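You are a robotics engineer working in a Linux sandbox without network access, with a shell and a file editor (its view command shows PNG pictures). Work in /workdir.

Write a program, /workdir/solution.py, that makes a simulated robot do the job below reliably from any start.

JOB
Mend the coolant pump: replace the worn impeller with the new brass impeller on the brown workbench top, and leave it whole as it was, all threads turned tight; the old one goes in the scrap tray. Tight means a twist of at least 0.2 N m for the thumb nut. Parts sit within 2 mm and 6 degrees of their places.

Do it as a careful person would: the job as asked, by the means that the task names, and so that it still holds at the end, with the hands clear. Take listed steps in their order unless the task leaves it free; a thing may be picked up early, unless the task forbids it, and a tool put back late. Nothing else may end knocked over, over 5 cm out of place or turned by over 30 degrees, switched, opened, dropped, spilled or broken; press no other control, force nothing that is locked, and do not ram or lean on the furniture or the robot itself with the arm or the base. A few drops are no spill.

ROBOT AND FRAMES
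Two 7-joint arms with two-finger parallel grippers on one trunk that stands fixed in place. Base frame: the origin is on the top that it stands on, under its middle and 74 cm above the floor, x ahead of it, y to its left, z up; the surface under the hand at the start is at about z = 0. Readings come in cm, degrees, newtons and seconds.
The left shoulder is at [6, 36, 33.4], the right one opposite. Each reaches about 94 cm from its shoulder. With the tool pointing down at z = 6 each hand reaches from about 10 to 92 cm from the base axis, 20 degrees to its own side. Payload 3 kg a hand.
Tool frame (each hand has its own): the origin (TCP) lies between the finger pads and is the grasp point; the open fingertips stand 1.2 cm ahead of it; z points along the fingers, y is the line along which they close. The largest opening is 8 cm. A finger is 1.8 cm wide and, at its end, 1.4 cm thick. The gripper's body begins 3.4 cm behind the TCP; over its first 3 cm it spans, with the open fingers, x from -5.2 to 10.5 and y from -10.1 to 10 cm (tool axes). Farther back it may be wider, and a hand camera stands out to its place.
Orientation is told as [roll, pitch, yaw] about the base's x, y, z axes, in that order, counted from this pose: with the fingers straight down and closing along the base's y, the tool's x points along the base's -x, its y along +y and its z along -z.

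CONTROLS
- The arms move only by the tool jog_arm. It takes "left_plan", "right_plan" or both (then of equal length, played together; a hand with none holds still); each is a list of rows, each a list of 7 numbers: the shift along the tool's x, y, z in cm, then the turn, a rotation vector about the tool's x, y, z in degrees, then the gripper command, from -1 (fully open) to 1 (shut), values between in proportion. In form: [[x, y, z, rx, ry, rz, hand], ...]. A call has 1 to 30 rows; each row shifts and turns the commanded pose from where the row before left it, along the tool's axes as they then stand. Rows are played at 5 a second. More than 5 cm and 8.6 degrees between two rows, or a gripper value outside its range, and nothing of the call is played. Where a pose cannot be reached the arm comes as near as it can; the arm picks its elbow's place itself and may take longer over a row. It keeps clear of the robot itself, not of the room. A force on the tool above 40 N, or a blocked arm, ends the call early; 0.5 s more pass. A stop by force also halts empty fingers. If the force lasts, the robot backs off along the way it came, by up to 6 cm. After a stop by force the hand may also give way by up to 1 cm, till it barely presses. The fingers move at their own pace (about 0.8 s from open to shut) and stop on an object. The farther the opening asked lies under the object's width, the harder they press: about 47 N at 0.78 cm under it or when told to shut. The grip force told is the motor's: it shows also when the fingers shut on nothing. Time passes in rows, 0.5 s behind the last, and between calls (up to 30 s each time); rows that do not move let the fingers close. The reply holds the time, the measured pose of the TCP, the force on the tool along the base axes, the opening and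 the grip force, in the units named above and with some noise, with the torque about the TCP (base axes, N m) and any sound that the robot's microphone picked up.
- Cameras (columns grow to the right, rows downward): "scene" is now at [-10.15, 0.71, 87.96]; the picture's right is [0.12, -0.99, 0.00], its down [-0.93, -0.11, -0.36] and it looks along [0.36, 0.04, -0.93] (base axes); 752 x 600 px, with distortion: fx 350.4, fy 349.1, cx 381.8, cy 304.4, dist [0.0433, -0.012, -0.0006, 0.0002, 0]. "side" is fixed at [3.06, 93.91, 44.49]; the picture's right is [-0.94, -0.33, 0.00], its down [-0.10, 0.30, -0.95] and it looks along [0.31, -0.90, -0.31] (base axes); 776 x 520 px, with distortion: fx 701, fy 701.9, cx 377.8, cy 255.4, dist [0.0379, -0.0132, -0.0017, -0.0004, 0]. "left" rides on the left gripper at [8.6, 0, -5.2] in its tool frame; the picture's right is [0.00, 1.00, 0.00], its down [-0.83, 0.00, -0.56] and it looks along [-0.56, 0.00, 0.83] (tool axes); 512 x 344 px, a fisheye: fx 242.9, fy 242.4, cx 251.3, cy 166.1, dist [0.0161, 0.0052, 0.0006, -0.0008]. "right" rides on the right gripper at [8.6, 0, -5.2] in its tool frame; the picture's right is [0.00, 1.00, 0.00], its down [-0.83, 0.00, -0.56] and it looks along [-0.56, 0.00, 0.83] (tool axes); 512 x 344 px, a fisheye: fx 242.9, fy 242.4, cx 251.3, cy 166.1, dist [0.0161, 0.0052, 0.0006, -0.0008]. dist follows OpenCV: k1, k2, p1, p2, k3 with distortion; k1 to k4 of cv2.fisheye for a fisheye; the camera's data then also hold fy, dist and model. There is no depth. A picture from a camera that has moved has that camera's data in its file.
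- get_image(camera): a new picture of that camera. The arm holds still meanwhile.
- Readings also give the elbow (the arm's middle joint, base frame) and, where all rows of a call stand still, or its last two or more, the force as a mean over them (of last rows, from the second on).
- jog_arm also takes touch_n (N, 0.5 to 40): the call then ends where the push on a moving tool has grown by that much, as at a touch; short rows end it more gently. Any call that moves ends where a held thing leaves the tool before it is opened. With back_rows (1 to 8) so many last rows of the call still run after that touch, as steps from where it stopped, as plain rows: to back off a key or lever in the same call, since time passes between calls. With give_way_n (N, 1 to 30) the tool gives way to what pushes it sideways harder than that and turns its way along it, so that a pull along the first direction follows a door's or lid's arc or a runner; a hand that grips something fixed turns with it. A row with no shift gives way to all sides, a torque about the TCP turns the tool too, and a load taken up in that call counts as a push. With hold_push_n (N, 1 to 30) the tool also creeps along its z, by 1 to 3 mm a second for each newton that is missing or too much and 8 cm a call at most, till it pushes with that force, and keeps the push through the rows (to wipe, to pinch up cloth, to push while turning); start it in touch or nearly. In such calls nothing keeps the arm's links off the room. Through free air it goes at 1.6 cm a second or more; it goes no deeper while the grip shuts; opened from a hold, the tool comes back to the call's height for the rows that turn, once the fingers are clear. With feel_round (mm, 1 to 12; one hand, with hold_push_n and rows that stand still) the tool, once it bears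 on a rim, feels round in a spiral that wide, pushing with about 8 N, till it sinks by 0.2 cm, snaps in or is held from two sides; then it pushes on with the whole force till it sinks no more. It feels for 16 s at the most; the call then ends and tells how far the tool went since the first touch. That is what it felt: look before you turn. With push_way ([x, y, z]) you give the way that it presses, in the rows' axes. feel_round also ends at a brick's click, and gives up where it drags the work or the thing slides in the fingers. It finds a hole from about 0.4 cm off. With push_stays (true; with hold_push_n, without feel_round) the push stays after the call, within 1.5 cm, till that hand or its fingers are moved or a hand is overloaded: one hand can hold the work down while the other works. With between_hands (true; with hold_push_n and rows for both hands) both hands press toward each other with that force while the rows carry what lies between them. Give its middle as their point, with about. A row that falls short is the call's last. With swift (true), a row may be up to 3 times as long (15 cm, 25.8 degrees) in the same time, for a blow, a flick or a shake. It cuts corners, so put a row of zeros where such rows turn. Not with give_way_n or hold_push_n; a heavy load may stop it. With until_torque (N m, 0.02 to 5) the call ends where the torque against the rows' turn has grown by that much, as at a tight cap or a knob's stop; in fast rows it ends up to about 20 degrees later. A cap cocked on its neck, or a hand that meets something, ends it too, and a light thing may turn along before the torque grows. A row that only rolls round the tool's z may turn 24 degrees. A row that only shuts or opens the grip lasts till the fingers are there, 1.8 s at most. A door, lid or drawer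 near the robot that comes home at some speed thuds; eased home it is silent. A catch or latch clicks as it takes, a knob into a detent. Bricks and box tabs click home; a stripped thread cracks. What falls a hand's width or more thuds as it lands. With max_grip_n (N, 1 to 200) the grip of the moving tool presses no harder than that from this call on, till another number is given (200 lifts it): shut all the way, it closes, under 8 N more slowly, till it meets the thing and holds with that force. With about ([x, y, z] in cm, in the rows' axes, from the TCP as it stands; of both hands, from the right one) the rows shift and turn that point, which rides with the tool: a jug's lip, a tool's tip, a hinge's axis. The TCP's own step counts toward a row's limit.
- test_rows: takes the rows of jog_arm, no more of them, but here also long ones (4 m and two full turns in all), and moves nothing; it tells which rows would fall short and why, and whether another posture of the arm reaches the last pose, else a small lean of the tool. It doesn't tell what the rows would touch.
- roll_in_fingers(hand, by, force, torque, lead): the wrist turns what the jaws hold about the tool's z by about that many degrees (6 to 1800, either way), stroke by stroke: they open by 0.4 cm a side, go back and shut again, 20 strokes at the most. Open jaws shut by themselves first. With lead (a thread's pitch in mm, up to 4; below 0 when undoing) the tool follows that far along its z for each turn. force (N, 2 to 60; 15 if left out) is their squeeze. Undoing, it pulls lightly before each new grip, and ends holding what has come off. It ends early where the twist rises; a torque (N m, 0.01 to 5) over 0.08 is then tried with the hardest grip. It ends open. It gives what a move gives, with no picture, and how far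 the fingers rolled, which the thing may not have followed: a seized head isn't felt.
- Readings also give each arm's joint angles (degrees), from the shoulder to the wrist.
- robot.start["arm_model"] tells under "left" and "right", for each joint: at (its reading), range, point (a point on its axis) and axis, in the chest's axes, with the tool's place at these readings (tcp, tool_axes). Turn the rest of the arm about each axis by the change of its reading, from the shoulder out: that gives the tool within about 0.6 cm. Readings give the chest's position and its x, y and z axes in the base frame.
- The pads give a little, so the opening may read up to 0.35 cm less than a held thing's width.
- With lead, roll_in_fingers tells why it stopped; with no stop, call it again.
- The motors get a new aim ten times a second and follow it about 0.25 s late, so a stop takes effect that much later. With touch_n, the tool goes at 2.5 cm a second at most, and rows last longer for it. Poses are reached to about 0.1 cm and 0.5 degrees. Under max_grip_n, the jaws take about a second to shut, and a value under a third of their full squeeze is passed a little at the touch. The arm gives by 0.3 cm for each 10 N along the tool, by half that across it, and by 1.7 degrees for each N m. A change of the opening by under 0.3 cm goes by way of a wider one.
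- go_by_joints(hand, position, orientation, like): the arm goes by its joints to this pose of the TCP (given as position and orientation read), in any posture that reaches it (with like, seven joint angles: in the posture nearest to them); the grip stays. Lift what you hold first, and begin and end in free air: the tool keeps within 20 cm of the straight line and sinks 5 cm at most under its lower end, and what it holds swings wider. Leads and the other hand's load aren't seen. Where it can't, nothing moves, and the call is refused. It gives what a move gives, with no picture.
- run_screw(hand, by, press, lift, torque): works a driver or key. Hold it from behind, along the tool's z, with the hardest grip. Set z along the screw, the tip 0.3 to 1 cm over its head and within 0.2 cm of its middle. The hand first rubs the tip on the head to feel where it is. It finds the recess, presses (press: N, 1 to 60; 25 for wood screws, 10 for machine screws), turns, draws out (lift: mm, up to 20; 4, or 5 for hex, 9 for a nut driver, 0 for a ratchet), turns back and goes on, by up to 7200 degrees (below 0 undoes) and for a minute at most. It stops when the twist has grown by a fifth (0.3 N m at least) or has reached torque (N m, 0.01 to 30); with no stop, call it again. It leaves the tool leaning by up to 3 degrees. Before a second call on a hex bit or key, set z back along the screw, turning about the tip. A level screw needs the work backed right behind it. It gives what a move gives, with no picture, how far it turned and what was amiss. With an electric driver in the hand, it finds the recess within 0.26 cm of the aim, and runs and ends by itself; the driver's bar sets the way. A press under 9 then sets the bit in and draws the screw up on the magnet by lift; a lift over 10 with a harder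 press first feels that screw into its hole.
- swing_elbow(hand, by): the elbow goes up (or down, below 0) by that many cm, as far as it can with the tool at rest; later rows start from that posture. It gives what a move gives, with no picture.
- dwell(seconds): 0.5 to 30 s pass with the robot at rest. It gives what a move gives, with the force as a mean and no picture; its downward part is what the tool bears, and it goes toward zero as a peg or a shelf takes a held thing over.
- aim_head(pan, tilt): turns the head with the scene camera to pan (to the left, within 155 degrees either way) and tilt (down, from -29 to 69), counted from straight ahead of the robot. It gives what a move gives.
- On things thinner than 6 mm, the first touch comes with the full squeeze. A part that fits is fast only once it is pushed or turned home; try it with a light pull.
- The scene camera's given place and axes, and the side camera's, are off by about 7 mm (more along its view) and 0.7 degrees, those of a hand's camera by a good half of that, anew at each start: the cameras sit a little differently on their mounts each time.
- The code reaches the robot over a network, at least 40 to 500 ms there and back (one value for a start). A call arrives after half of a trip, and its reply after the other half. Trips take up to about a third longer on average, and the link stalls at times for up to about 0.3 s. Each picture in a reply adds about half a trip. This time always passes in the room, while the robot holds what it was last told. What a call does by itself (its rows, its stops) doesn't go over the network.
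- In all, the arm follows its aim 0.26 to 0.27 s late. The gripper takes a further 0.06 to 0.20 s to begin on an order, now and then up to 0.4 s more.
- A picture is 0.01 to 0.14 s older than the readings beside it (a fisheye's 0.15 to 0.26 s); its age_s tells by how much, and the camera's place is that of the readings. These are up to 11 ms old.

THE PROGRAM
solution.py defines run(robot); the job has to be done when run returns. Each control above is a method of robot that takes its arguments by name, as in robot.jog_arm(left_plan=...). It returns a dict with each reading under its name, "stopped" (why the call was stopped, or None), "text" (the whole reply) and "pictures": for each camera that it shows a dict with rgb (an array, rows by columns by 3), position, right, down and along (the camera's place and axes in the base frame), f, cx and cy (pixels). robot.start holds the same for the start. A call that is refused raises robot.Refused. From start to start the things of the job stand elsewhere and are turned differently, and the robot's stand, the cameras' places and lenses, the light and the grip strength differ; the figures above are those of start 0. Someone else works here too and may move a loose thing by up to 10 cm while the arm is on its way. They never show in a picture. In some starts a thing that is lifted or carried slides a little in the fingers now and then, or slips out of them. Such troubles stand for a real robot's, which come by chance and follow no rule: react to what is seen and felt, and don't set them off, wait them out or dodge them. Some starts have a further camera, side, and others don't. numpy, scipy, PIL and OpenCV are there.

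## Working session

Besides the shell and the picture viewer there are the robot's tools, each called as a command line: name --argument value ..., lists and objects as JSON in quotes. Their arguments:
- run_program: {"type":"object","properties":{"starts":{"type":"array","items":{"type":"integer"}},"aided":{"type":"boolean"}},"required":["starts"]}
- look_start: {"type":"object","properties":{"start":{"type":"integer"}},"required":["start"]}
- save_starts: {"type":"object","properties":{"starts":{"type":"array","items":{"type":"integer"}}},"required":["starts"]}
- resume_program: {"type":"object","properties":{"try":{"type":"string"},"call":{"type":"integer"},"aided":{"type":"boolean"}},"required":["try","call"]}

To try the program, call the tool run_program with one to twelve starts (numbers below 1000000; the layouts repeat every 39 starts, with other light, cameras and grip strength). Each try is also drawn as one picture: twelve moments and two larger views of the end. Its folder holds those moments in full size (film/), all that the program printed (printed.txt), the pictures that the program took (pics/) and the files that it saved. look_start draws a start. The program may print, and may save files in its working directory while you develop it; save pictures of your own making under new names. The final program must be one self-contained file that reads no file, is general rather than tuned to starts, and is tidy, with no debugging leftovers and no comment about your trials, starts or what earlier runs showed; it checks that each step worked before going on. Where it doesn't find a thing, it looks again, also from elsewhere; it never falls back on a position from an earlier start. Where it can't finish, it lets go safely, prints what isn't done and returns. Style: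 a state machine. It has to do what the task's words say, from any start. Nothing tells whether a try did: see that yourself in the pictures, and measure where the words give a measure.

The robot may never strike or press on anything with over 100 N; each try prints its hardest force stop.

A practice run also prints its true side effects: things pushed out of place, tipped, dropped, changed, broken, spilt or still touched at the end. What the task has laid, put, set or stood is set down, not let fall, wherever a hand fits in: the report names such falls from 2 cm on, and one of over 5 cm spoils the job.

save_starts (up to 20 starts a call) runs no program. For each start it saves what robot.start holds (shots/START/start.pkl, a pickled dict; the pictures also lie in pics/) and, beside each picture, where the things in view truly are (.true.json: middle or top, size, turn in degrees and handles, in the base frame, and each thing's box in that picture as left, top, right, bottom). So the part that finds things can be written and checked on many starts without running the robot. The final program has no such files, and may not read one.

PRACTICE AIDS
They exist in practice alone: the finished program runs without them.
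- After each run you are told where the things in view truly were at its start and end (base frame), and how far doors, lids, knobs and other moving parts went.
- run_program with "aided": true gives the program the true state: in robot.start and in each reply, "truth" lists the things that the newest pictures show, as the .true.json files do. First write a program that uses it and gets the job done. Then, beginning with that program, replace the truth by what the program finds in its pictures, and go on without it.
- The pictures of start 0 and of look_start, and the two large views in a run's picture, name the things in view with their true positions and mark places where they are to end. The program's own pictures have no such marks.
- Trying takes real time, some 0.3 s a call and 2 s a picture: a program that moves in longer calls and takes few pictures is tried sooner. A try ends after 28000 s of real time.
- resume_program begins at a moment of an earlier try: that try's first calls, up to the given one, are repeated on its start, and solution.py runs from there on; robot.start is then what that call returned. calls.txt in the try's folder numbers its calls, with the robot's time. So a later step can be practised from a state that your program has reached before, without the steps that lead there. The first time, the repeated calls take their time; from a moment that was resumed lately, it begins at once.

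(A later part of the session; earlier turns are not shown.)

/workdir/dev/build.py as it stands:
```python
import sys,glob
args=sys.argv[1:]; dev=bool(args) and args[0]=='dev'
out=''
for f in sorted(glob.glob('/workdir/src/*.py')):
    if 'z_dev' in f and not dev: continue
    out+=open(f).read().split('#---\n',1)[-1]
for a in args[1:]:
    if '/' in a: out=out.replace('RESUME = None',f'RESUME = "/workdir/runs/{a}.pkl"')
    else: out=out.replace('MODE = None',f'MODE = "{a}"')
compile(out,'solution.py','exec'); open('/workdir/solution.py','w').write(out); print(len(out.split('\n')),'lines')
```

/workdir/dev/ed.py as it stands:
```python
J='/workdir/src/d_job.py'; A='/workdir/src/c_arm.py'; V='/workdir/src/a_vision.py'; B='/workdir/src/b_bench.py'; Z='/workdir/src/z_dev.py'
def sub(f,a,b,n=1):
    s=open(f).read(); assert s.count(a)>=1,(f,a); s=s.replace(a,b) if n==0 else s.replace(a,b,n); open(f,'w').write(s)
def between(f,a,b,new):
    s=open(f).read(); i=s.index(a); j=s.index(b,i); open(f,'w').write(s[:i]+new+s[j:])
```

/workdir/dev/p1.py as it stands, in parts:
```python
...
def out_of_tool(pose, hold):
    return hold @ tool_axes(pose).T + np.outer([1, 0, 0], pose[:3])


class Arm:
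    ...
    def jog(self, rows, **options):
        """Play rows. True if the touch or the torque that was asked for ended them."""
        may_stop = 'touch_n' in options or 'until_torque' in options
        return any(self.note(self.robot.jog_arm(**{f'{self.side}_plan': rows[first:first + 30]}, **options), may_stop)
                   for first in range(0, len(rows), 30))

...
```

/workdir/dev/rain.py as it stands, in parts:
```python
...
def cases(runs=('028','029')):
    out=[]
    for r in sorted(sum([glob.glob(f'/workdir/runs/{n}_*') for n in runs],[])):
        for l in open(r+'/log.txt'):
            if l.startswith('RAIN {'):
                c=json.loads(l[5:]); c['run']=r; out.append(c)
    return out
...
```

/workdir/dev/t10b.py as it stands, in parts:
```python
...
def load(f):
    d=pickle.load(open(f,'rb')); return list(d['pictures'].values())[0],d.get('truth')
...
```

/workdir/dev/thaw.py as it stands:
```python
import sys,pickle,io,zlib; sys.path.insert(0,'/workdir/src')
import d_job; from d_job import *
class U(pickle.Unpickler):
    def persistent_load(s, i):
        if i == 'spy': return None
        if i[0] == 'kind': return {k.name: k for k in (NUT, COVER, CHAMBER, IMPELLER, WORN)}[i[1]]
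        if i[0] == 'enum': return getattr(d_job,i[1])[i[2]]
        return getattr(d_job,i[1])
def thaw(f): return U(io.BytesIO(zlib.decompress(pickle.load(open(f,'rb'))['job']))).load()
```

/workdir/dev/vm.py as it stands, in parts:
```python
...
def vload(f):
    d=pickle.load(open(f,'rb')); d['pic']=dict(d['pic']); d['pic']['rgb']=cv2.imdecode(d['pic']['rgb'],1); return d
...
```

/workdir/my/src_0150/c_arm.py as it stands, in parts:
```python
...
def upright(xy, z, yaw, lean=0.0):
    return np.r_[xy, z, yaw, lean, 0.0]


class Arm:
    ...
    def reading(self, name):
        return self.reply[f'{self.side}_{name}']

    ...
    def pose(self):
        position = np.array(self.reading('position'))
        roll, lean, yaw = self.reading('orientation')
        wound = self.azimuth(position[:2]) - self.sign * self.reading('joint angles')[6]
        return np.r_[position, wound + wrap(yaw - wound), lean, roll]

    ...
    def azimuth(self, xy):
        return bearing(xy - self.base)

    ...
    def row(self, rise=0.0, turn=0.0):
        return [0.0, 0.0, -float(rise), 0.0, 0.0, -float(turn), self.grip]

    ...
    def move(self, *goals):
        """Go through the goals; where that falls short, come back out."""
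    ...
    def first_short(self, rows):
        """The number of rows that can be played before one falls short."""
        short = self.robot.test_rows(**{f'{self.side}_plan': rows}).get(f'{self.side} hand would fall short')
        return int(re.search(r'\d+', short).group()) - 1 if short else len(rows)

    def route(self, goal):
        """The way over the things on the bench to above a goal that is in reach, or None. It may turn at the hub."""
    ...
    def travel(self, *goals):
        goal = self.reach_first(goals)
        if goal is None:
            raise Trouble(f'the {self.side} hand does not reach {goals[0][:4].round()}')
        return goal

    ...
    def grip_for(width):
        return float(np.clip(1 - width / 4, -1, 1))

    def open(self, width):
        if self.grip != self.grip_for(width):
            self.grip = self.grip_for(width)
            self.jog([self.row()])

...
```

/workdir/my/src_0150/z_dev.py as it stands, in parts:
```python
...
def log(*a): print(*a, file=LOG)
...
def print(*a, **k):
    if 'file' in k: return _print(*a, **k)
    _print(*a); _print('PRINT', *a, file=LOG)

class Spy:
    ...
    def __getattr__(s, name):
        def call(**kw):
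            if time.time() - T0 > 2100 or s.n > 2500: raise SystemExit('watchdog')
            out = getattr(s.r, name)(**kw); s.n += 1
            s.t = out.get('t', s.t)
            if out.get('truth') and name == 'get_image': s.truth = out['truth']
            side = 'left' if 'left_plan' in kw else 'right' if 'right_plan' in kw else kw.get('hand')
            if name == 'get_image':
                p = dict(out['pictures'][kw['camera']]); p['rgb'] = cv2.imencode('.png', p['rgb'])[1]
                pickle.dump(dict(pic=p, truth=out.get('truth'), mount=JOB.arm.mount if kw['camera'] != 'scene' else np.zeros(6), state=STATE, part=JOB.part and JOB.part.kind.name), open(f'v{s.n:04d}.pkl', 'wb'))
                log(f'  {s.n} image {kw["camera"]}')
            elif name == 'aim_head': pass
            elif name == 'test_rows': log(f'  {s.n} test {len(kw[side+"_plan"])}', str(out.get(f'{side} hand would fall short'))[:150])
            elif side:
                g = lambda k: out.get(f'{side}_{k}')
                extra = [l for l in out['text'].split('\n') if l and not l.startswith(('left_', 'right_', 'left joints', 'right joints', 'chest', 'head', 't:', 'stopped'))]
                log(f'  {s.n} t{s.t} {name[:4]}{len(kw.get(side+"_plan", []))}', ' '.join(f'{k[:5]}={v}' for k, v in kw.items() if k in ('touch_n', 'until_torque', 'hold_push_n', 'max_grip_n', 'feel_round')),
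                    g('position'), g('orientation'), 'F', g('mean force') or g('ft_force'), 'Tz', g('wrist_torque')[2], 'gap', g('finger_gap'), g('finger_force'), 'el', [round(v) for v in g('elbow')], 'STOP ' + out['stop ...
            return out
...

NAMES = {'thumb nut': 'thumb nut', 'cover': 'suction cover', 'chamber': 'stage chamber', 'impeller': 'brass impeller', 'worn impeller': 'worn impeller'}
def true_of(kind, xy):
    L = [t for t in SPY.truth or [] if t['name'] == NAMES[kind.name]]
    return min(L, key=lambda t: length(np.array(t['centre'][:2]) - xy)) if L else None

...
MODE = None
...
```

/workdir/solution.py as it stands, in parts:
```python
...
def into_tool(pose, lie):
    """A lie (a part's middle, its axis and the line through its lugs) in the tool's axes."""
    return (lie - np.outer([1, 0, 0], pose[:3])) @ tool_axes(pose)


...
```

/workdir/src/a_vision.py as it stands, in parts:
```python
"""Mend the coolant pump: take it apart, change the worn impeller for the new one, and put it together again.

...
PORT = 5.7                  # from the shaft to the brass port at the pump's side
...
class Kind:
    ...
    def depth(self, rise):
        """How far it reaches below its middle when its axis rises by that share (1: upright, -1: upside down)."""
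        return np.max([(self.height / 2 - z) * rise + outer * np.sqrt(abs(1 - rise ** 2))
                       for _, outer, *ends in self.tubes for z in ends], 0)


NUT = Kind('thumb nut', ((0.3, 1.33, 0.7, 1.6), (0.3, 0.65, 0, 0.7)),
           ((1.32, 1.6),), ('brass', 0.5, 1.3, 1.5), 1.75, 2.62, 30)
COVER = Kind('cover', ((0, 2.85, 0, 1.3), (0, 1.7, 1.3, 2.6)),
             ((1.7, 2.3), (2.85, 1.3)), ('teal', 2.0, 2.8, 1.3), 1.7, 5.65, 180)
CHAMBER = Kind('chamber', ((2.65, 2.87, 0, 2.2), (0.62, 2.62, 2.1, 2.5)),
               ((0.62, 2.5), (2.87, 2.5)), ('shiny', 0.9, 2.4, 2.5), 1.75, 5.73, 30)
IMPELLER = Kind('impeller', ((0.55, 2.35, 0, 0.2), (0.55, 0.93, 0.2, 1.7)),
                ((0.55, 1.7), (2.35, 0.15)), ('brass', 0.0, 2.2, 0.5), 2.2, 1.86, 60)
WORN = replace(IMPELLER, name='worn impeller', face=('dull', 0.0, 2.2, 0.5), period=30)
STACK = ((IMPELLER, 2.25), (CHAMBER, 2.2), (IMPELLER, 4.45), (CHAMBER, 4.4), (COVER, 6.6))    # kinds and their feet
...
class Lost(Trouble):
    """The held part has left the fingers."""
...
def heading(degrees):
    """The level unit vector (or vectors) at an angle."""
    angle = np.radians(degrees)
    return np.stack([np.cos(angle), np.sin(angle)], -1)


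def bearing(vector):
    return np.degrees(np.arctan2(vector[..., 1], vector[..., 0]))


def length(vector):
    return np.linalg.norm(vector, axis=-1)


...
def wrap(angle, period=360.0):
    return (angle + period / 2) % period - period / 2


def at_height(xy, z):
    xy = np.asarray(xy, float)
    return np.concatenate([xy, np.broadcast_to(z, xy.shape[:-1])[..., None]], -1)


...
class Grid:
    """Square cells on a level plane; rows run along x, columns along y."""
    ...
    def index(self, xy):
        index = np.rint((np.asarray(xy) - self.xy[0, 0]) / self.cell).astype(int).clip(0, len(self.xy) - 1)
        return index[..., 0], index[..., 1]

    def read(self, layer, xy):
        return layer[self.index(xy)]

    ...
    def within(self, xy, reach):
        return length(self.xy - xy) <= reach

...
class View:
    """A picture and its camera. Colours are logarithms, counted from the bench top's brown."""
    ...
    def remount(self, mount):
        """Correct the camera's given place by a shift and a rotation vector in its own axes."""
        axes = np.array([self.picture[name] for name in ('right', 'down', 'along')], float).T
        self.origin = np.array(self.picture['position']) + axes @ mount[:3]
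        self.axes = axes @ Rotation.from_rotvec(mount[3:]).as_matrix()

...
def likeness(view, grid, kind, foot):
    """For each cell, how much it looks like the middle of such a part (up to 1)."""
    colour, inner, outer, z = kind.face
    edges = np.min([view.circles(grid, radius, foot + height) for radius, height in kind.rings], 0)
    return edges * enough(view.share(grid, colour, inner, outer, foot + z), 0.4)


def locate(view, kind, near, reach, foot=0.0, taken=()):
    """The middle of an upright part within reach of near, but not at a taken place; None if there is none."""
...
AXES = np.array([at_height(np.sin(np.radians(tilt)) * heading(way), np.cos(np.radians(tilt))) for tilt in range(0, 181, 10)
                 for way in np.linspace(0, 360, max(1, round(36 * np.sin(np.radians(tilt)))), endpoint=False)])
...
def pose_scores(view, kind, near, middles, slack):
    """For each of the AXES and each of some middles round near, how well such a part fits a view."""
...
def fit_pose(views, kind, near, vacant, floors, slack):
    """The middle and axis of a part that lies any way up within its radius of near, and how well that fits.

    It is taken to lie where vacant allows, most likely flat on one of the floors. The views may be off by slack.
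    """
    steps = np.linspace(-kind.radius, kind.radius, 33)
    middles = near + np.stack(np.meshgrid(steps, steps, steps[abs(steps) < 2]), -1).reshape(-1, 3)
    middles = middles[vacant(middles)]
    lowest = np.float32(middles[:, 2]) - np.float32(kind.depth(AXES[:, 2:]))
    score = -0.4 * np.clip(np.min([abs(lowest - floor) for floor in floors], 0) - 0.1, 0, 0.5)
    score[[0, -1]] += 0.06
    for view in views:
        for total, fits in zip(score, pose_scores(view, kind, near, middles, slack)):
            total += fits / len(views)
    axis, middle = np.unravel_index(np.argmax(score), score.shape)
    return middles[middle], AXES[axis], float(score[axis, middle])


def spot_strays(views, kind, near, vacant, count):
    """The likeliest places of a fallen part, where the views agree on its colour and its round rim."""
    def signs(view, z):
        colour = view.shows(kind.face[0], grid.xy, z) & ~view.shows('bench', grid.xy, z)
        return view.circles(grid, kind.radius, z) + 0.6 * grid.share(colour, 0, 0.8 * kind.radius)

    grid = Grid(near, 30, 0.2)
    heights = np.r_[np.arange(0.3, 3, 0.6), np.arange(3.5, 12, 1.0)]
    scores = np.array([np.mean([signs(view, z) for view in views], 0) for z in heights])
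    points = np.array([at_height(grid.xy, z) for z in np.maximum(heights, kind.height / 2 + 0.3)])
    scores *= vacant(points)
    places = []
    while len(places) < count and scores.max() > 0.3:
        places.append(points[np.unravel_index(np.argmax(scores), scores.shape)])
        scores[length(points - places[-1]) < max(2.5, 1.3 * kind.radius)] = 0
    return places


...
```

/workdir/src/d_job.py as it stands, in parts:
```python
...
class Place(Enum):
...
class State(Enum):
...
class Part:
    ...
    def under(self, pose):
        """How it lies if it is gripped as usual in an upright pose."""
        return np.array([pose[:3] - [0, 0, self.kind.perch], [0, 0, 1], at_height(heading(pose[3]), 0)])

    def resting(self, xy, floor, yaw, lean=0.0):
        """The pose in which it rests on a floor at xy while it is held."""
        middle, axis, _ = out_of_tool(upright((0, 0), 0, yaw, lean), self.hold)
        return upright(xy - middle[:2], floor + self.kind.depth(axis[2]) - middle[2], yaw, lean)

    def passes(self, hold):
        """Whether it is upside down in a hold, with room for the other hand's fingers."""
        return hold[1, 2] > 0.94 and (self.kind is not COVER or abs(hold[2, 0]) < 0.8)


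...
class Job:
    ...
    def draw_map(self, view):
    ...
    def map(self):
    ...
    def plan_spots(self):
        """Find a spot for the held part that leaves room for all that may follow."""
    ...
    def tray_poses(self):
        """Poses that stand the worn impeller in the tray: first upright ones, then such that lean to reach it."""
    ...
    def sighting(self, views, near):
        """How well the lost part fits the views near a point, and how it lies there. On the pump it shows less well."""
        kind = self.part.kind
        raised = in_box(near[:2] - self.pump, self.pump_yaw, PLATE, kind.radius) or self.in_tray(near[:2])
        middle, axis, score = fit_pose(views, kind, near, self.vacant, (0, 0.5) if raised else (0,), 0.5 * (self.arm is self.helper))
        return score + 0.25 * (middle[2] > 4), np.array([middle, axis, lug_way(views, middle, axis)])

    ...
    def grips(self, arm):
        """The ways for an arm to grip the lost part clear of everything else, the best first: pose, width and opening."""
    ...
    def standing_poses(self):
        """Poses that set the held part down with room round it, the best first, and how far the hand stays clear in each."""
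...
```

```bash
cd /workdir/dev; cat > t22.py <<'E'
import sys,time,glob; from rain import *
from thaw import *
class R: pass
def views_of(c,k): return [View(d['pic'],d['mount']) for d in (vload(f"{c['run']}/v{n:04d}.pkl") for n in c[k])]
def job_of(c):
    S=sorted(glob.glob(c['run']+'/s0*.pkl')); s=[f for f in S if int(f[-8:-4])<c['wide'][0]][-1]; j=thaw(s)
    for a in (j.arm,j.other):
        a.ready=a.base+36*heading(20*a.sign); a.holding=False
    j.worker.rest=j.worker.ready; j.scrapper=j.worker
    j.port=j.pump+PORT*max(heading(j.pump_yaw+np.array([-90,90])),key=lambda h:h[0])
    for p in j.parts: p.misses=0
    sc=[f for f in sorted(glob.glob(c['run']+'/v00*.pkl')) if pickle.load(open(f,'rb'))['state']=='MAP']
    v=next(View(d['pic']) for d in map(vload,sc) if d['pic']['model']!='fisheye')
    loose=[(IMPELLER,j.new.xy)]; spots=[p.spot for p in j.parts]
    j.part.place=Place.LOST; places=[p.place for p in j.parts]
    j.draw_map(v)
    for p,sp in zip(j.parts,spots): p.spot=sp
    return j
def one(a):
    i,c=a; t=c['true']; T=np.array(t['centre']); t0=time.time(); j=job_of(c); part=j.part; kind=part.kind
    V=views_of(c,'wide'); S=[j.sighting(V,p) for p in spot_strays(V,kind,np.array(c['lost']),j.vacant,5)]
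    o=f"{i} {kind.name[:6]} t{t['tilt']} z{T[2]} "+' '.join(f"*{s:.2f}({np.degrees(np.arccos(l[1,2])):.0f})" if length(l[0]-T)<1.5 else f"{s:.2f}{(l[0]-at_height(j.pump,0)).round()}{np.degrees(np.arccos(l[1,2])):.0f}" if s>0.3 else '.' for s,l in S)
    k='low' if c.get('low') else 'wide'
    s,l=j.sighting(views_of(c,k),T+0.3); o+=f" | {k} {s:.2f}({np.degrees(np.arccos(l[1,2])):.0f}) e{length(l[0]-T):.1f}"
    if kind is COVER: o+=f" lug{wrap(bearing(l[2])-t['yaw'],180):.0f}"
    part.lie=l; part.xy=l[0,:2]; t1=time.time()
    G=j.grips(j.worker) or j.grips(j.helper); t2=time.time()
    if not G: return o+' NO GRIP'
    g,w,op=G[0]; part.hold=into_tool(g,l); part.place=Place.HAND; j.arm.reply[j.arm.side+'_finger_gap']=w
    o+=f" grip z{g[2]:.1f} lean{g[4]:.0f} w{w:.1f}+{op-w:.1f} a{part.hold[1].round(1)}"
    if part.passes(part.hold): o+=' PASS'; part.hold=into_tool(g*[1,1,1,1,0,0],part.under(g)); j.arm,j.other=j.other,j.arm
    P=j.standing_poses()
    if P: q,give=P[0]; o+=f" set {(q[:2]-j.pump).round()} z{q[2]:.1f} lean{q[4]:.0f} give{give:.1f} ->{np.degrees(np.arccos(np.clip(out_of_tool(q,part.hold)[1,2],-1,1))):.0f}"
    else: o+=' NO ROOM'
    return o+f" {t1-t0:.0f}/{t2-t1:.0f}/{time.time()-t2:.0f}s"
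if __name__=='__main__':
    from multiprocessing import Pool
    cv2.setNumThreads(1); np.set_printoptions(precision=1,suppress=True)
    L=[(i,c) for i,c in enumerate(cases()) if c['true']['centre'][2]>0 and (len(sys.argv)<2 or c['kind'][:4] in sys.argv or str(i) in sys.argv)]
    for l in Pool(2).imap(one,L): print(l,flush=True)
E
timeout 200 python t22.py 0 1 2 3 4 15
```

```text
0 thumb  t180 z0.8 *0.81(180) . *0.11(160) . . | wide 0.82(180) e0.2 grip z1.4 lean0 w2.7+2.2 a[-0.  0.  1.] PASS set [12. 12.] z1.8 lean0 give0.5 ->0 15/1/1s
1 thumb  t180 z0.8 *0.86(180) . . 0.50[6. 1. 2.]130 . | wide 0.88(180) e0.1 grip z1.4 lean0 w2.7+2.2 a[-0.  0.  1.] PASS set [12. 12.] z1.8 lean0 give0.5 ->0 15/1/1s
2 cover t0 z1.3 . . *0.92(0) . . | wide 0.97(0) e0.1 lug2 grip z1.6 lean0 w5.7+2.2 a[ 0.  0. -1.] set [-15.  -0.] z1.7 lean0 give0.4 ->0 15/1/1s
3 chambe t180 z1.3 *1.40(180) . . . . | low 1.71(180) e0.1 grip z1.9 lean10 w5.7+2.2 a[-0.2  0.   1. ] PASS set [ 9. 16.] z1.8 lean0 give0.5 ->0 15/1/1s
4 impell t12 z1.3 *1.38(10) . *0.49(10) . . | low 1.41(10) e0.1 grip z2.6 lean0 w1.9+2.2 a[-0.2 -0.  -1. ] set [-14.   0.] z2.3 lean-10 give0.8 ->1 15/1/1s
15 chambe t71 z6.4 *0.22(100) . . . . | low 0.57(110) e0.4 grip z7.2 lean-30 w5.7+2.2 a[ 1.   0.1 -0.2] set [-16.   6.] z2.7 lean50 give0.8 ->30 15/1/1s
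```

```bash
cd /workdir/dev; cat > p2.py <<'E'
from ed import *
between(V,"    lowest = np.float32(middles[:, 2])","def spot_strays(",'''    poses = []
    for axis, *fits in zip(AXES, *(pose_scores(view, kind, near, middles, slack) for view in views)):
        afloat = abs(middles[:, 2] - kind.depth(axis[2]) - np.array(floors)[:, None]).min(0)
        score = np.mean(fits, 0) - 0.4 * np.clip(afloat - 0.1, 0, 0.5) + 0.06 * (abs(axis[2]) > 0.999)
        poses.append((middles[score.argmax()], axis, float(score.max())))
    return max(poses, key=lambda pose: pose[2])


''')
s=open(Z).read(); s=s[:s.index('MODE = None')]+'''MODE = None
RNG = np.random.default_rng(int(abs(time.time() * 1000) + os.getpid()) % 2 ** 32)
deg = lambda a: round(float(np.degrees(np.arccos(np.clip(a[2], -1, 1)))))

_sighting = Job.sighting
def sighting(s, views, near):
    sc, lie = _sighting(s, views, near); t = true_of(s.part.kind, lie[0, :2])
    log('SIGHT', SPY.n, round(sc, 2), lie[0], deg(lie[1]), 'lug', round(bearing(lie[2])), 'true', t and (t['centre'], t['tilt'], t['yaw'], 'err', round(length(lie[0] - t['centre']), 2)))
    return sc, lie
Job.sighting = sighting
_take = Job.take
def take(s, lie):
    _take(s, lie)
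    if STATE in ('RETRIEVE', 'HAND_OVER'): log('TAKE', s.arm.side, s.arm.pose, s.part.hold[0], s.part.hold[1], s.arm.reading('finger_gap'))
Job.take = take

if MODE and MODE.startswith('drop'):
    DROPPED = set()
    _park, _fit = Job.park, Job.fit
    def let_fall(s, goal):
        arm, part = s.arm, s.part
        way = arm.route(goal); rows = arm.rows(arm.pose, way, 4); k = int(RNG.uniform(0.1, 0.75) * len(rows))
        if MODE == 'dropflip':
            arm.move(*way[:-1], way[-1] + [0, 0, 8, 0, 0, 0]); arm.travel(upright(arm.pose[:2], 21, arm.azimuth(arm.pose[:2])))
            turn = [[0, 0, 0, 0, -RNG.uniform(60, 105) / 16, 0, 1.0]] * 16
            if arm.first_short(turn) == 16:
                arm.jog(turn); arm.holding = False; arm.grip = -1.0; arm.jog([arm.row()] * 4); arm.jog([[0, 0, 0, 0, -r[4], 0, -1] for r in turn])
            else: arm.holding = False; arm.grip = -1.0; arm.jog([arm.row()] * 4)
        else:
            rows = rows[:k] + [r[:6] + [arm.grip_for(part.kind.width + 1.5)] for r in rows[k:k + 6]]
            arm.holding = False; arm.jog(rows)
        arm.grip = 1.0; arm.jog([arm.row()])
        log('DROP', part.kind.name, k, len(rows), arm.pose[:2] - s.pump)
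        s.troubles[:] = []
        raise Lost('injected')
    def park(s):
        part = s.part
        if id(part) not in DROPPED:
            DROPPED.add(id(part))
            if RNG.random() < 0.7:
                if part.spot is None: s.plan_spots()
                goal = part.resting(part.spot[0], 0.0, part.spot[1])
                if s.arm.route(goal): let_fall(s, goal)
        return _park(s)
    Job.park = park
    _scrap = Job.scrap
    def scrap(s):
        if id(s.part) not in DROPPED:
            DROPPED.add(id(s.part))
            goal = next((g for g in s.tray_poses()[:6] if s.arm.route(g)), None)
            if goal is not None: let_fall(s, goal)
        return _scrap(s)
    Job.scrap = scrap
    _choose = Job.choose
    def choose(s):
        state = _choose(s)
        if MODE != 'dropall' and state is State.PICK and s.part is s.new: log('END OF DROPS'); return State.DONE
        return state
    Job.choose = choose
'''
s=s.replace("if t['name'] == NAMES[kind.name]]","if t['name'] == NAMES[kind.name] and 'centre' in t]").replace('2100','1500')
s=s.replace("else np.zeros(6), state=STATE","else np.zeros(6), state=STATE")
open(Z,'w').write(s)
E
python p2.py; cd ..; python dev/build.py dev dropflip; cd dev; cat > t23.py <<'E'
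import glob,sys; from vm import *
from a_vision import *
N={'thumb nut':NUT,'suction cover':COVER,'stage chamber':CHAMBER,'worn impeller':WORN}
res={}
for f in sorted(glob.glob('/workdir/runs/02[2-9]_*/v*.pkl')+glob.glob('/workdir/runs/031_*/v*.pkl')):
    d=pickle.load(open(f,'rb'))
    if d['state'] not in('PICK','PARK','SCRAP') or d['part'] not in ('worn impeller','chamber') or d['pic']['model']!='fisheye' or not d['truth']: continue
    name={'chamber':'stage chamber'}.get(d['part'],d['part']); k=N[name]; o=np.array(d['pic']['position'])
    T=[t for t in d['truth'] if t['name']==name and 'centre' in t and t['centre'][2]<1.5 and t['tilt']==0 and length(o[:2]-t['centre'][:2])<10.5]
    if not T or o[2]>22: continue
    d=vload(f); v=View(d['pic'],d['mount']); c=np.array(T[0]['centre']); foot=0.4 if k is WORN and c[2]>1.1 else 0
    g=Grid(c[:2],7,0.08); row=[]
    for kk in ([k,replace(k,rings=((0.55,1.7),(0.93,1.7))),replace(k,rings=((0.55,1.7),))] if k is WORN else [k]):
        s=likeness(v,g,kk,foot); xy=locate(v,kk,c[:2],3,foot)
        row+=[s[g.within(c[:2],0.7)].max(),s[~g.within(c[:2],1.0)&g.within(c[:2],4)].max(),9 if xy is None else length(xy-c[:2])]
    res.setdefault((name,foot),[]).append(row)
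np.set_printoptions(precision=2,suppress=True,linewidth=150)
for k,r in res.items(): r=np.array(r); print(k,len(r)); print(np.percentile(r,[0,10,50,90,100],axis=0))
E
timeout 300 python t23.py
```

```text
1828 lines
('stage chamber', 0) 42
[[0.82 0.11 0.02]
 [0.84 0.12 0.04]
 [0.89 0.15 0.13]
 [0.91 0.17 0.15]
 [0.91 0.19 0.18]]
('worn impeller', 0.4) 9
[[0.17 0.11 0.04 0.18 0.07 0.03 0.19 0.14 0.03]
 [0.33 0.13 0.08 0.32 0.12 0.07 0.36 0.16 0.07]
 [0.73 0.2  0.15 0.58 0.14 0.14 0.87 0.25 0.16]
 [0.78 0.29 2.41 0.74 0.29 2.4  0.9  0.32 2.4 ]
 [0.79 0.42 9.   0.75 0.35 9.   0.92 0.42 9.  ]]
('worn impeller', 0) 19
[[0.27 0.13 0.07 0.59 0.15 0.06 0.72 0.25 0.06]
 [0.28 0.15 0.1  0.65 0.15 0.1  0.83 0.27 0.11]
 [0.31 0.17 9.   0.69 0.17 0.16 0.89 0.29 0.15]
 [0.53 0.21 9.   0.71 0.28 0.3  0.9  0.36 0.31]
 [0.56 0.38 9.   0.73 0.48 0.77 0.91 0.56 0.78]]
```

```bash
cd /workdir/dev; python - <<'E'
from ed import *
sub(V,"WORN = replace(IMPELLER, name='worn impeller', face=('dull', 0.0, 2.2, 0.5), period=30)","WORN = replace(IMPELLER, name='worn impeller', rings=((0.55, 1.7), (0.93, 1.7)), face=('dull', 0.0, 2.2, 0.5), period=30)")
E
cd ..; python dev/build.py dev dropflip; (sleep 420; free -m; top -bn1 | head -15) > my/top.txt 2>&1 &
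```

```text
1828 lines
```

run_program --starts '[5,11,4,0]' --aided true

```text
start 5: the program ran to its end; ended at 820 s after 395 calls; force stops 0; side effects: pu worn was dropped, not set down; pu nut was dropped, not set down; pu chamber was dropped, not set down; pu impeller was dropped, not set down; pu chamber was dropped, not set down; picture: runs/032_start5/film.png
truly, at the start (base frame, cm): brass impeller middle [26.5, -0.6, 0.9], turned -44.0 degrees; stage chamber middle [27.5, -15.0, 3.5], turned -90.0 degrees; stage chamber middle [27.5, -15.0, 5.6], turned -90.0 degrees; suction cover middle [27.5, -15.0, 7.9], turned -90.0 degrees; thumb nut middle [27.5, -9.8, 8.7], turned -90.0 degrees; thumb nut middle [27.5, -20.2, 8.7], turned -90.0 degrees; scrap top [31.7, -35.8, 0.4], turned -122.0 degrees; pump leaflet middle [59.1, -17.3, 13.3], turned -96.0 degrees; electric motor middle [64.5, -49.8, 5.6], turned -110.0 degrees; scrap tray middle [31.7, -35.8, 1.5], turned -122.0 degrees
truly, at the end (base frame, cm): brass impeller middle [26.5, -0.6, 0.9], turned -44.0 degrees; stage chamber middle [41.9, -15.0, 1.3], turned 165.0 degrees; brass impeller middle [14.4, -11.3, 0.9], turned -37.0 degrees; stage chamber middle [16.9, 0.2, 1.3], turned -38.0 degrees; suction cover middle [34.9, 0.0, 1.3], turned -135.0 degrees; thumb nut middle [44.1, -2.1, 0.8], turned -28.0 degrees; thumb nut middle [35.1, 7.1, 0.8], turned -39.0 degrees; worn impeller middle [31.7, -34.1, 1.3], turned -35.0 degrees; scrap top [31.7, -35.8, 0.4], turned -122.0 degrees; scrap tray middle [31.7, -35.8, 1.5], turned -122.0 degrees; pump leaflet middle [59.1, -17.3, 13.3], turned -96.0 degrees; electric motor middle [64.5, -49.8, 5.6], turned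 -110.0 degrees
park: injected
park: injected
park: injected
park: injected
hand_over: it found no way there; nothing moved
scrap: injected

start 11: the program crashed; ended at 1619 s after 772 calls; force stops 0; side effects: none; picture: runs/032_start11/film.png
truly, at the start (base frame, cm): brass impeller middle [36.1, 3.4, 0.9], turned -98.0 degrees; stage chamber middle [27.5, -15.0, 3.5], turned -90.0 degrees; stage chamber middle [27.5, -15.0, 5.6], turned -90.0 degrees; suction cover middle [27.5, -15.0, 7.9], turned -90.0 degrees; thumb nut middle [27.5, -9.8, 8.7], turned -90.0 degrees; thumb nut middle [27.5, -20.2, 8.7], turned -90.0 degrees; scrap top [26.8, -38.7, 0.4], turned -55.0 degrees; pump leaflet middle [54.9, -15.4, 13.3], turned -101.0 degrees; scrap tray middle [26.8, -38.7, 1.5], turned -55.0 degrees; electric motor middle [64.5, -49.8, 5.6], turned -110.0 degrees
truly, at the end (base frame, cm): brass impeller middle [36.1, 3.4, 0.9], turned -98.0 degrees; stage chamber middle [27.5, -15.0, 3.5], turned -90.0 degrees; stage chamber middle [27.5, -15.0, 5.7], turned -90.0 degrees; suction cover middle [27.5, -15.0, 7.9], turned -90.0 degrees; thumb nut middle [19.5, 7.7, 0.8], turned -145.0 degrees; thumb nut middle [45.9, -7.3, 1.3], turned 101.0 degrees; scrap top [26.8, -38.7, 0.4], turned -55.0 degrees; scrap tray middle [26.8, -38.7, 1.5], turned -55.0 degrees; pump leaflet middle [54.9, -15.4, 13.3], turned -101.0 degrees
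park: injected
park: injected
search: the thumb nut is not to be seen
search: the thumb nut is not to be seen
search: the thumb nut is not to be seen
search: the thumb nut is not to be seen
watchdog

start 4: the program ran to its end; ended at 1377 s after 703 calls; force stops 0; side effects: pu chamber was dropped, not set down; pu chamber was dropped, not set down; pu impeller was dropped, not set down; pu nut was dropped, not set down; pu cover was dropped, not set down; pu nut was dropped, not set down; picture: runs/032_start4/film.png
truly, at the start (base frame, cm): brass impeller middle [21.7, -8.0, 0.9], turned -35.0 degrees; stage chamber middle [30.0, -19.5, 3.5], turned -45.0 degrees; stage chamber middle [30.0, -19.5, 5.6], turned -45.0 degrees; suction cover middle [30.0, -19.5, 7.9], turned -45.0 degrees; thumb nut middle [26.4, -15.8, 8.7], turned -45.0 degrees; thumb nut middle [33.7, -23.1, 8.7], turned -45.0 degrees; scrap top [52.3, -41.8, 0.4], turned -74.0 degrees; pump leaflet middle [46.3, 3.1, 13.3], turned -35.0 degrees; scrap tray middle [52.3, -41.8, 1.5], turned -74.0 degrees; electric motor middle [80.8, -17.9, 5.6], turned -65.0 degrees
truly, at the end (base frame, cm): brass impeller middle [21.7, -8.0, 0.9], turned -35.0 degrees; stage chamber middle [16.3, -10.2, 1.3], turned -42.0 degrees; brass impeller middle [18.1, -23.0, 0.9], turned -43.0 degrees; stage chamber middle [46.5, -17.4, 1.3], turned 18.0 degrees; suction cover middle [19.6, -1.1, 1.3], turned 30.0 degrees; thumb nut middle [11.0, -8.9, 0.8], turned -11.0 degrees; thumb nut middle [13.0, -18.1, 0.8], turned -17.0 degrees; worn impeller middle [18.1, 6.9, 0.9], turned 5.0 degrees; scrap top [52.3, -41.8, 0.4], turned -74.0 degrees; pump leaflet middle [46.4, 3.4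, 13.3], turned -34.0 degrees; water pump pliers middle [23.4, 44.4, 0.8], turned -53.0 degrees
park: injected
park: injected
park: injected
search: the cover is not to be seen
park: injected
retrieve: the fingers do not get round the chamber
park: injected
park: injected

start 0: the program crashed; ended at 1641 s after 1008 calls; force stops 0; side effects: none; picture: runs/032_start0/film.png
truly, at the start (base frame, cm): brass impeller middle [30.7, 31.3, 0.9], turned -89.0 degrees; stage chamber middle [22.5, 20.0, 3.5], turned -90.0 degrees; stage chamber middle [22.5, 20.0, 5.6], turned -90.0 degrees; suction cover middle [22.5, 20.0, 7.9], turned -90.0 degrees; thumb nut middle [22.5, 25.2, 8.7], turned -90.0 degrees; thumb nut middle [22.5, 14.8, 8.7], turned -90.0 degrees; scrap top [20.1, -9.9, 0.4], turned -73.0 degrees; pump leaflet middle [55.4, 18.5, 13.3], turned -87.0 degrees; electric motor middle [59.5, -14.8, 5.6], turned -110.0 degrees; water pump pliers middle [62.9, 69.9, 0.8], turned -98.0 degrees
truly, at the end (base frame, cm): brass impeller middle [30.7, 31.3, 0.9], turned -89.0 degrees; stage chamber middle [22.5, 20.0, 3.5], turned -90.0 degrees; stage chamber middle [22.5, 20.0, 5.7], turned -90.0 degrees; suction cover middle [22.5, 20.0, 7.9], turned -90.0 degrees; thumb nut middle [22.5, 25.2, 8.7], turned -93.0 degrees; thumb nut middle [11.7, 29.6, 0.8], turned 119.0 degrees; scrap top [20.1, -9.9, 0.4], turned -73.0 degrees; pump leaflet middle [55.4, 18.5, 13.3], turned -87.0 degrees; scrap tray middle [20.1, -9.9, 1.5], turned -73.0 degrees
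park: injected
search: the thumb nut is not to be seen
retrieve: the part has left the fingers
retrieve: the part has left the fingers
search: the thumb nut is not to be seen
watchdog
```

```bash
cd /workdir; cat my/top.txt | head -14; for s in 5 4; do echo "#### $s"; grep "==\|PRINT\|SIGHT\|TAKE\|DROP" runs/032_start$s/log.txt | cut -c1-170 | awk '/^SIGHT/{if($3>0.3)print;next}{print}'; done
```

```text
               total        used        free      shared  buff/cache   available
Mem:            3984         673        3176          13         375        3310
Swap:              0           0           0
top - 03:04:41 up 14:02,  0 users,  load average: 0.93, 0.61, 0.31
Tasks: 96 total, 1 running, 95 sleep, 0 d-sleep, 0 stopped, 0 zombie
%Cpu(s):  0.0 us,  2.4 sy,  0.0 ni, 97.6 id,  0.0 wa,  0.0 hi,  0.0 si,  0.0 st 
MiB Mem :   3984.8 total,   3174.3 free,    674.6 used,    376.9 buff/cache     
MiB Swap:      0.0 total,      0.0 free,      0.0 used.   3310.1 avail Mem 

  PID USER      PR  NI    VIRT    RES    SHR S  %CPU  %MEM     TIME+ COMMAND
 6114 agent     20   0   19488  15820   8760 S   5.0   0.4   0:01.02 python3.13
    1 root      10 -10   71700  18152  10180 S   0.0   0.4   3:07.34 process_a+
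    2 root      20   0       0      0      0 S   0.0   0.0   0:00.01 kthreadd
    3 root      20   0       0      0      0 S   0.0   0.0   0:00.00 pool_work+
#### 5
== SURVEY None call 0 t 0 cpu 0
== MEASURE None call 6 t 10.4 cpu 1
== MAP None call 23 t 33.1 cpu 1
== UNSCREW thumb nut call 37 t 54.2 cpu 2
== PARK thumb nut call 64 t 135.9 cpu 2
DROP thumb nut 8 12 [16.6 13. ]
PRINT park: injected
== SEARCH thumb nut call 72 t 147.0 cpu 2
SIGHT 84 0.8 [44.15 -2.05  0.6 ] 0 lug 0 true ([44.1, -2.1, 0.8], 0, -28.0, 'err', np.float64(0.21))
SIGHT 84 0.43 [ 27.37 -21.     7.67] 0 lug 0 true ([27.5, -20.2, 8.7], 0, -90.0, 'err', np.float64(1.32))
SIGHT 84 0.32 [44.02 -1.97  2.17] 170 lug 180 true ([44.1, -2.1, 0.8], 0, -28.0, 'err', np.float64(1.38))
SIGHT 96 1.03 [44.07 -2.14  0.77] 0 lug 0 true ([44.1, -2.1, 0.8], 0, -28.0, 'err', np.float64(0.06))
== UNSCREW thumb nut call 96 t 195.9 cpu 17
== PARK thumb nut call 122 t 280.6 cpu 17
== LIFT_OFF cover call 131 t 296.8 cpu 17
== PARK cover call 138 t 310.1 cpu 17
== LIFT_OFF chamber call 147 t 325.5 cpu 17
== PARK chamber call 156 t 340.8 cpu 17
DROP chamber 2 18 [-9.39 13.96]
PRINT park: injected
== SEARCH chamber call 164 t 355.6 cpu 17
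SIGHT 176 1.47 [16.94  0.23  1.2 ] 0 lug 0 true ([16.9, 0.2, 1.3], 0, -38.0, 'err', np.float64(0.11))
SIGHT 176 0.31 [ 29.9  -10.95   3.34] 90 lug 130 true ([27.5, -15.0, 3.5], 0, -90.0, 'err', np.float64(4.71))
SIGHT 189 1.52 [16.94  0.41  1.2 ] 0 lug 0 true ([16.9, 0.2, 1.3], 0, -38.0, 'err', np.float64(0.23))
== INSPECT impeller call 189 t 406.0 cpu 31
== LIFT_OFF impeller call 193 t 412.1 cpu 31
== PARK impeller call 201 t 423.4 cpu 31
DROP impeller 12 23 [-12.56   3.89]
PRINT park: injected
== SEARCH impeller call 209 t 437.9 cpu 31
SIGHT 221 1.54 [ 14.38 -11.26   0.86] 0 lug 0 true ([14.4, -11.3, 0.9], 0, -37.0, 'err', np.float64(0.06))
SIGHT 221 1.13 [ 14.47 -11.26   1.59] 10 lug 0 true ([14.4, -11.3, 0.9], 0, -37.0, 'err', np.float64(0.7))
SIGHT 240 1.64 [ 14.38 -11.26   0.86] 0 lug 0 true ([14.4, -11.3, 0.9], 0, -37.0, 'err', np.float64(0.06))
== LIFT_OFF chamber call 240 t 491.2 cpu 45
== PARK chamber call 248 t 509.3 cpu 45
DROP chamber 10 21 [13.53  4.82]
PRINT park: injected
== SEARCH chamber call 258 t 531.9 cpu 45
SIGHT 270 1.19 [37.63 -4.94  1.26] 180 lug 180 true ([37.6, -5.0, 1.6], 171, 100.0, 'err', np.float64(0.34))
SIGHT 270 0.58 [ 27.36 -14.58   2.7 ] 20 lug 63 true ([37.6, -5.0, 1.6], 171, 100.0, 'err', np.float64(14.07))
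SIGHT 282 1.48 [37.63 -4.94  1.8 ] 180 lug 180 true ([37.6, -5.0, 1.6], 171, 100.0, 'err', np.float64(0.21))
== RETRIEVE chamber call 282 t 580.7 cpu 60
TAKE left [ 37.68  -4.89   2.56 -35.2    0.     0.  ] [0.01 0.   0.76] [-0.  0.  1.] 5.79
== HAND_OVER chamber call 292 t 604.6 cpu 61
PRINT hand_over: it found no way there; nothing moved
== HAND_OVER chamber call 296 t 614.7 cpu 61
TAKE right [41.93 -1.42 44.97  0.3  45.1  90.1 ] [-0.02  0.    0.65] [ 0.01 -0.01 -1.  ] 5.9
== STAND_UP chamber call 310 t 650.5 cpu 61
== SEARCH chamber call 316 t 666.8 cpu 62
SIGHT 335 1.42 [ 41.81 -14.92   1.2 ] 0 lug 0 true ([41.9, -15.0, 1.3], 0, 165.0, 'err', np.float64(0.16))
SIGHT 347 1.48 [ 41.81 -14.92   1.2 ] 0 lug 0 true ([41.9, -15.0, 1.3], 0, 165.0, 'err', np.float64(0.16))
== INSPECT impeller call 347 t 731.9 cpu 76
== LIFT_OFF worn impeller call 351 t 740.4 cpu 76
== SCRAP worn impeller call 360 t 757.0 cpu 76
DROP worn impeller 5 14 [  4.27 -19.09]
PRINT scrap: injected
== SEARCH worn impeller call 368 t 769.4 cpu 76
SIGHT 380 1.09 [ 31.8 -34.1   1.3] 0 lug 0 true ([31.7, -34.1, 1.3], 0, -35.0, 'err', np.float64(0.1))
SIGHT 393 1.35 [ 31.8 -34.1   1.3] 0 lug 0 true ([31.7, -34.1, 1.3], 0, -35.0, 'err', np.float64(0.1))
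END OF DROPS
#### 4
== SURVEY None call 0 t 0 cpu 0
== MEASURE None call 7 t 11.6 cpu 1
== MAP None call 24 t 32.1 cpu 1
== UNSCREW thumb nut call 38 t 52.5 cpu 2
== PARK thumb nut call 64 t 131.1 cpu 2
DROP thumb nut 6 36 [-19.03  10.46]
PRINT park: injected
== SEARCH thumb nut call 73 t 149.2 cpu 2
SIGHT 86 0.86 [11.09 -8.8   0.77] 0 lug 0 true ([11.0, -8.9, 0.8], 0, -11.0, 'err', np.float64(0.14))
SIGHT 107 1.03 [11.09 -8.8   0.93] 0 lug 0 true ([11.0, -8.9, 0.8], 0, -11.0, 'err', np.float64(0.19))
== UNSCREW thumb nut call 107 t 202.2 cpu 18
== PARK thumb nut call 134 t 279.5 cpu 18
DROP thumb nut 10 20 [-17.1    1.28]
PRINT park: injected
== SEARCH thumb nut call 142 t 290.1 cpu 19
SIGHT 154 0.91 [ 12.9  -17.93   0.68] 0 lug 0 true ([13.0, -18.1, 0.8], 0, -17.0, 'err', np.float64(0.23))
SIGHT 166 1.07 [ 12.99 -18.1    0.85] 0 lug 0 true ([13.0, -18.1, 0.8], 0, -17.0, 'err', np.float64(0.05))
== LIFT_OFF cover call 166 t 333.0 cpu 33
== PARK cover call 175 t 348.0 cpu 33
DROP cover 4 15 [-9.   19.38]
PRINT park: injected
== SEARCH cover call 183 t 360.3 cpu 33
SIGHT 195 0.94 [21.16  0.11  1.24] 0 lug 114 true ([21.1, 0.0, 1.3], 0, -66.0, 'err', np.float64(0.14))
SIGHT 208 1.09 [21.16  0.11  1.24] 0 lug 114 true ([21.1, 0.0, 1.3], 0, -66.0, 'err', np.float64(0.14))
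== RETRIEVE cover call 208 t 405.5 cpu 47
TAKE left [  21.23    0.08    1.67 -100.7     0.4     0.2 ] [0.01 0.   0.43] [ 0.01  0.   -1.  ] 5.7
== STAND_UP cover call 215 t 423.5 cpu 47
== SEARCH cover call 221 t 435.4 cpu 48
SIGHT 244 0.79 [22.56  0.4   1.24] 0 lug 123 true ([22.5, 0.3, 1.3], 0, -55.0, 'err', np.float64(0.13))
SIGHT 271 0.9 [22.46  0.4   1.24] 0 lug 126 true ([22.5, 0.3, 1.3], 0, -55.0, 'err', np.float64(0.12))
PRINT search: the cover is not to be seen
== SEARCH cover call 318 t 629.2 cpu 119
SIGHT 331 0.78 [22.6   0.39  1.24] 0 lug 123 true ([22.5, 0.3, 1.3], 0, -55.0, 'err', np.float64(0.15))
SIGHT 344 1.12 [22.42  0.39  1.24] 0 lug 123 true ([22.5, 0.3, 1.3], 0, -55.0, 'err', np.float64(0.13))
== RETRIEVE cover call 344 t 688.2 cpu 134
TAKE left [  22.38    0.43    1.63 -100.4     0.      0.  ] [-0.03  0.    0.39] [ 0.  0. -1.] 5.61
== STAND_UP cover call 351 t 706.2 cpu 135
== SEARCH cover call 357 t 718.0 cpu 136
SIGHT 370 0.78 [22.67  0.6   1.24] 0 lug 135 true ([22.6, 0.4, 1.3], 0, -45.0, 'err', np.float64(0.22))
SIGHT 383 1.13 [22.67  0.42  1.24] 0 lug 135 true ([22.6, 0.4, 1.3], 0, -45.0, 'err', np.float64(0.09))
== RETRIEVE cover call 383 t 765.8 cpu 151
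TAKE left [  22.7     0.39    1.65 -180.6    -0.2     0.  ] [-0.03  0.    0.41] [-0.  0. -1.] 5.62
== STAND_UP cover call 390 t 786.5 cpu 151
== SEARCH cover call 396 t 800.5 cpu 152
SIGHT 409 0.76 [19.73 -0.94  1.24] 0 lug 30 true ([19.6, -1.1, 1.3], 0, 30.0, 'err', np.float64(0.21))
SIGHT 422 1.1 [19.55 -1.12  1.24] 0 lug 30 true ([19.6, -1.1, 1.3], 0, 30.0, 'err', np.float64(0.08))
== LIFT_OFF chamber call 422 t 847.0 cpu 167
== PARK chamber call 429 t 860.9 cpu 167
DROP chamber 3 25 [15.09  3.47]
PRINT park: injected
== SEARCH chamber call 437 t 875.0 cpu 167
SIGHT 449 0.76 [ 50.67 -14.69   1.19] 180 lug 180 true ([50.7, -14.8, 1.3], 180, -125.0, 'err', np.float64(0.16))
SIGHT 461 1.22 [ 50.67 -14.69   1.19] 180 lug 180 true ([50.7, -14.8, 1.3], 180, -125.0, 'err', np.float64(0.16))
== RETRIEVE chamber call 461 t 917.3 cpu 182
TAKE left [ 50.66 -14.75   1.87  49.7  -10.     0.  ] [0.07 0.   0.68] [ 0.17 -0.    0.98] 5.78
== HAND_OVER chamber call 470 t 945.6 cpu 183
TAKE right [42.07 -1.14 45.1   0.1  44.8  89.8 ] [0.01 0.   0.49] [ 0. -0. -1.] 5.92
== STAND_UP chamber call 488 t 986.9 cpu 183
== SEARCH chamber call 494 t 1000.5 cpu 183
SIGHT 512 1.38 [ 46.34 -15.54   1.2 ] 0 lug 0 true ([46.5, -15.7, 1.3], 0, 151.0, 'err', np.float64(0.24))
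SIGHT 524 1.47 [ 46.34 -15.54   1.2 ] 0 lug 0 true ([46.5, -15.7, 1.3], 0, 151.0, 'err', np.float64(0.24))
== RETRIEVE chamber call 524 t 1056.1 cpu 197
PRINT retrieve: the fingers do not get round the chamber
== SEARCH chamber call 530 t 1068.9 cpu 198
SIGHT 543 1.53 [ 41.54 -10.54   1.2 ] 0 lug 0 true ([41.5, -10.7, 1.3], 0, 147.0, 'err', np.float64(0.19))
SIGHT 556 1.52 [ 41.54 -10.54   1.2 ] 0 lug 0 true ([41.5, -10.7, 1.3], 0, 147.0, 'err', np.float64(0.19))
== RETRIEVE chamber call 556 t 1117.0 cpu 213
TAKE left [ 41.56 -10.59   1.73  39.2    0.2   -0.2 ] [-0.02  0.    0.53] [ 0. -0. -1.] 5.77
== STAND_UP chamber call 562 t 1135.4 cpu 213
== SEARCH chamber call 568 t 1151.2 cpu 214
SIGHT 580 1.45 [ 46.48 -17.31   0.84] 0 lug 0 true ([46.5, -17.4, 1.3], 0, 18.0, 'err', np.float64(0.47))
SIGHT 592 1.37 [ 46.48 -17.31   1.02] 0 lug 0 true ([46.5, -17.4, 1.3], 0, 18.0, 'err', np.float64(0.29))
== INSPECT impeller call 592 t 1193.9 cpu 228
== LIFT_OFF impeller call 596 t 1200.4 cpu 228
== PARK impeller call 603 t 1209.5 cpu 228
DROP impeller 8 13 [-11.97  -3.64]
PRINT park: injected
== SEARCH impeller call 611 t 1219.9 cpu 228
SIGHT 623 1.55 [ 18.08 -22.97   0.71] 0 lug 0 true ([18.1, -23.0, 0.9], 0, -43.0, 'err', np.float64(0.19))
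SIGHT 623 0.39 [22.42 -8.57  2.1 ] 40 lug 0 true ([21.7, -8.0, 0.9], 0, -35.0, 'err', np.float64(1.51))
SIGHT 623 1.15 [ 18.26 -22.9    1.59] 0 lug 0 true ([18.1, -23.0, 0.9], 0, -43.0, 'err', np.float64(0.72))
SIGHT 636 1.54 [ 18.08 -22.97   1.  ] 0 lug 0 true ([18.1, -23.0, 0.9], 0, -43.0, 'err', np.float64(0.11))
== LIFT_OFF chamber call 636 t 1267.8 cpu 243
== PARK chamber call 644 t 1283.6 cpu 243
DROP chamber 3 18 [-14.04   8.4 ]
PRINT park: injected
== SEARCH chamber call 652 t 1295.5 cpu 244
SIGHT 664 1.51 [ 16.24 -10.     0.84] 0 lug 0 true ([16.3, -10.2, 1.3], 0, -42.0, 'err', np.float64(0.5))
SIGHT 664 0.41 [ 45.66 -16.84   2.16] 20 lug 0 true ([46.5, -17.4, 1.3], 0, 18.0, 'err', np.float64(1.32))
SIGHT 683 1.45 [ 16.24 -10.18   1.2 ] 0 lug 0 true ([16.3, -10.2, 1.3], 0, -42.0, 'err', np.float64(0.11))
== INSPECT impeller call 683 t 1344.9 cpu 258
== LIFT_OFF worn impeller call 687 t 1350.6 cpu 258
== SCRAP worn impeller call 694 t 1361.3 cpu 258
== PARK worn impeller call 694 t 1361.3 cpu 258
END OF DROPS
```

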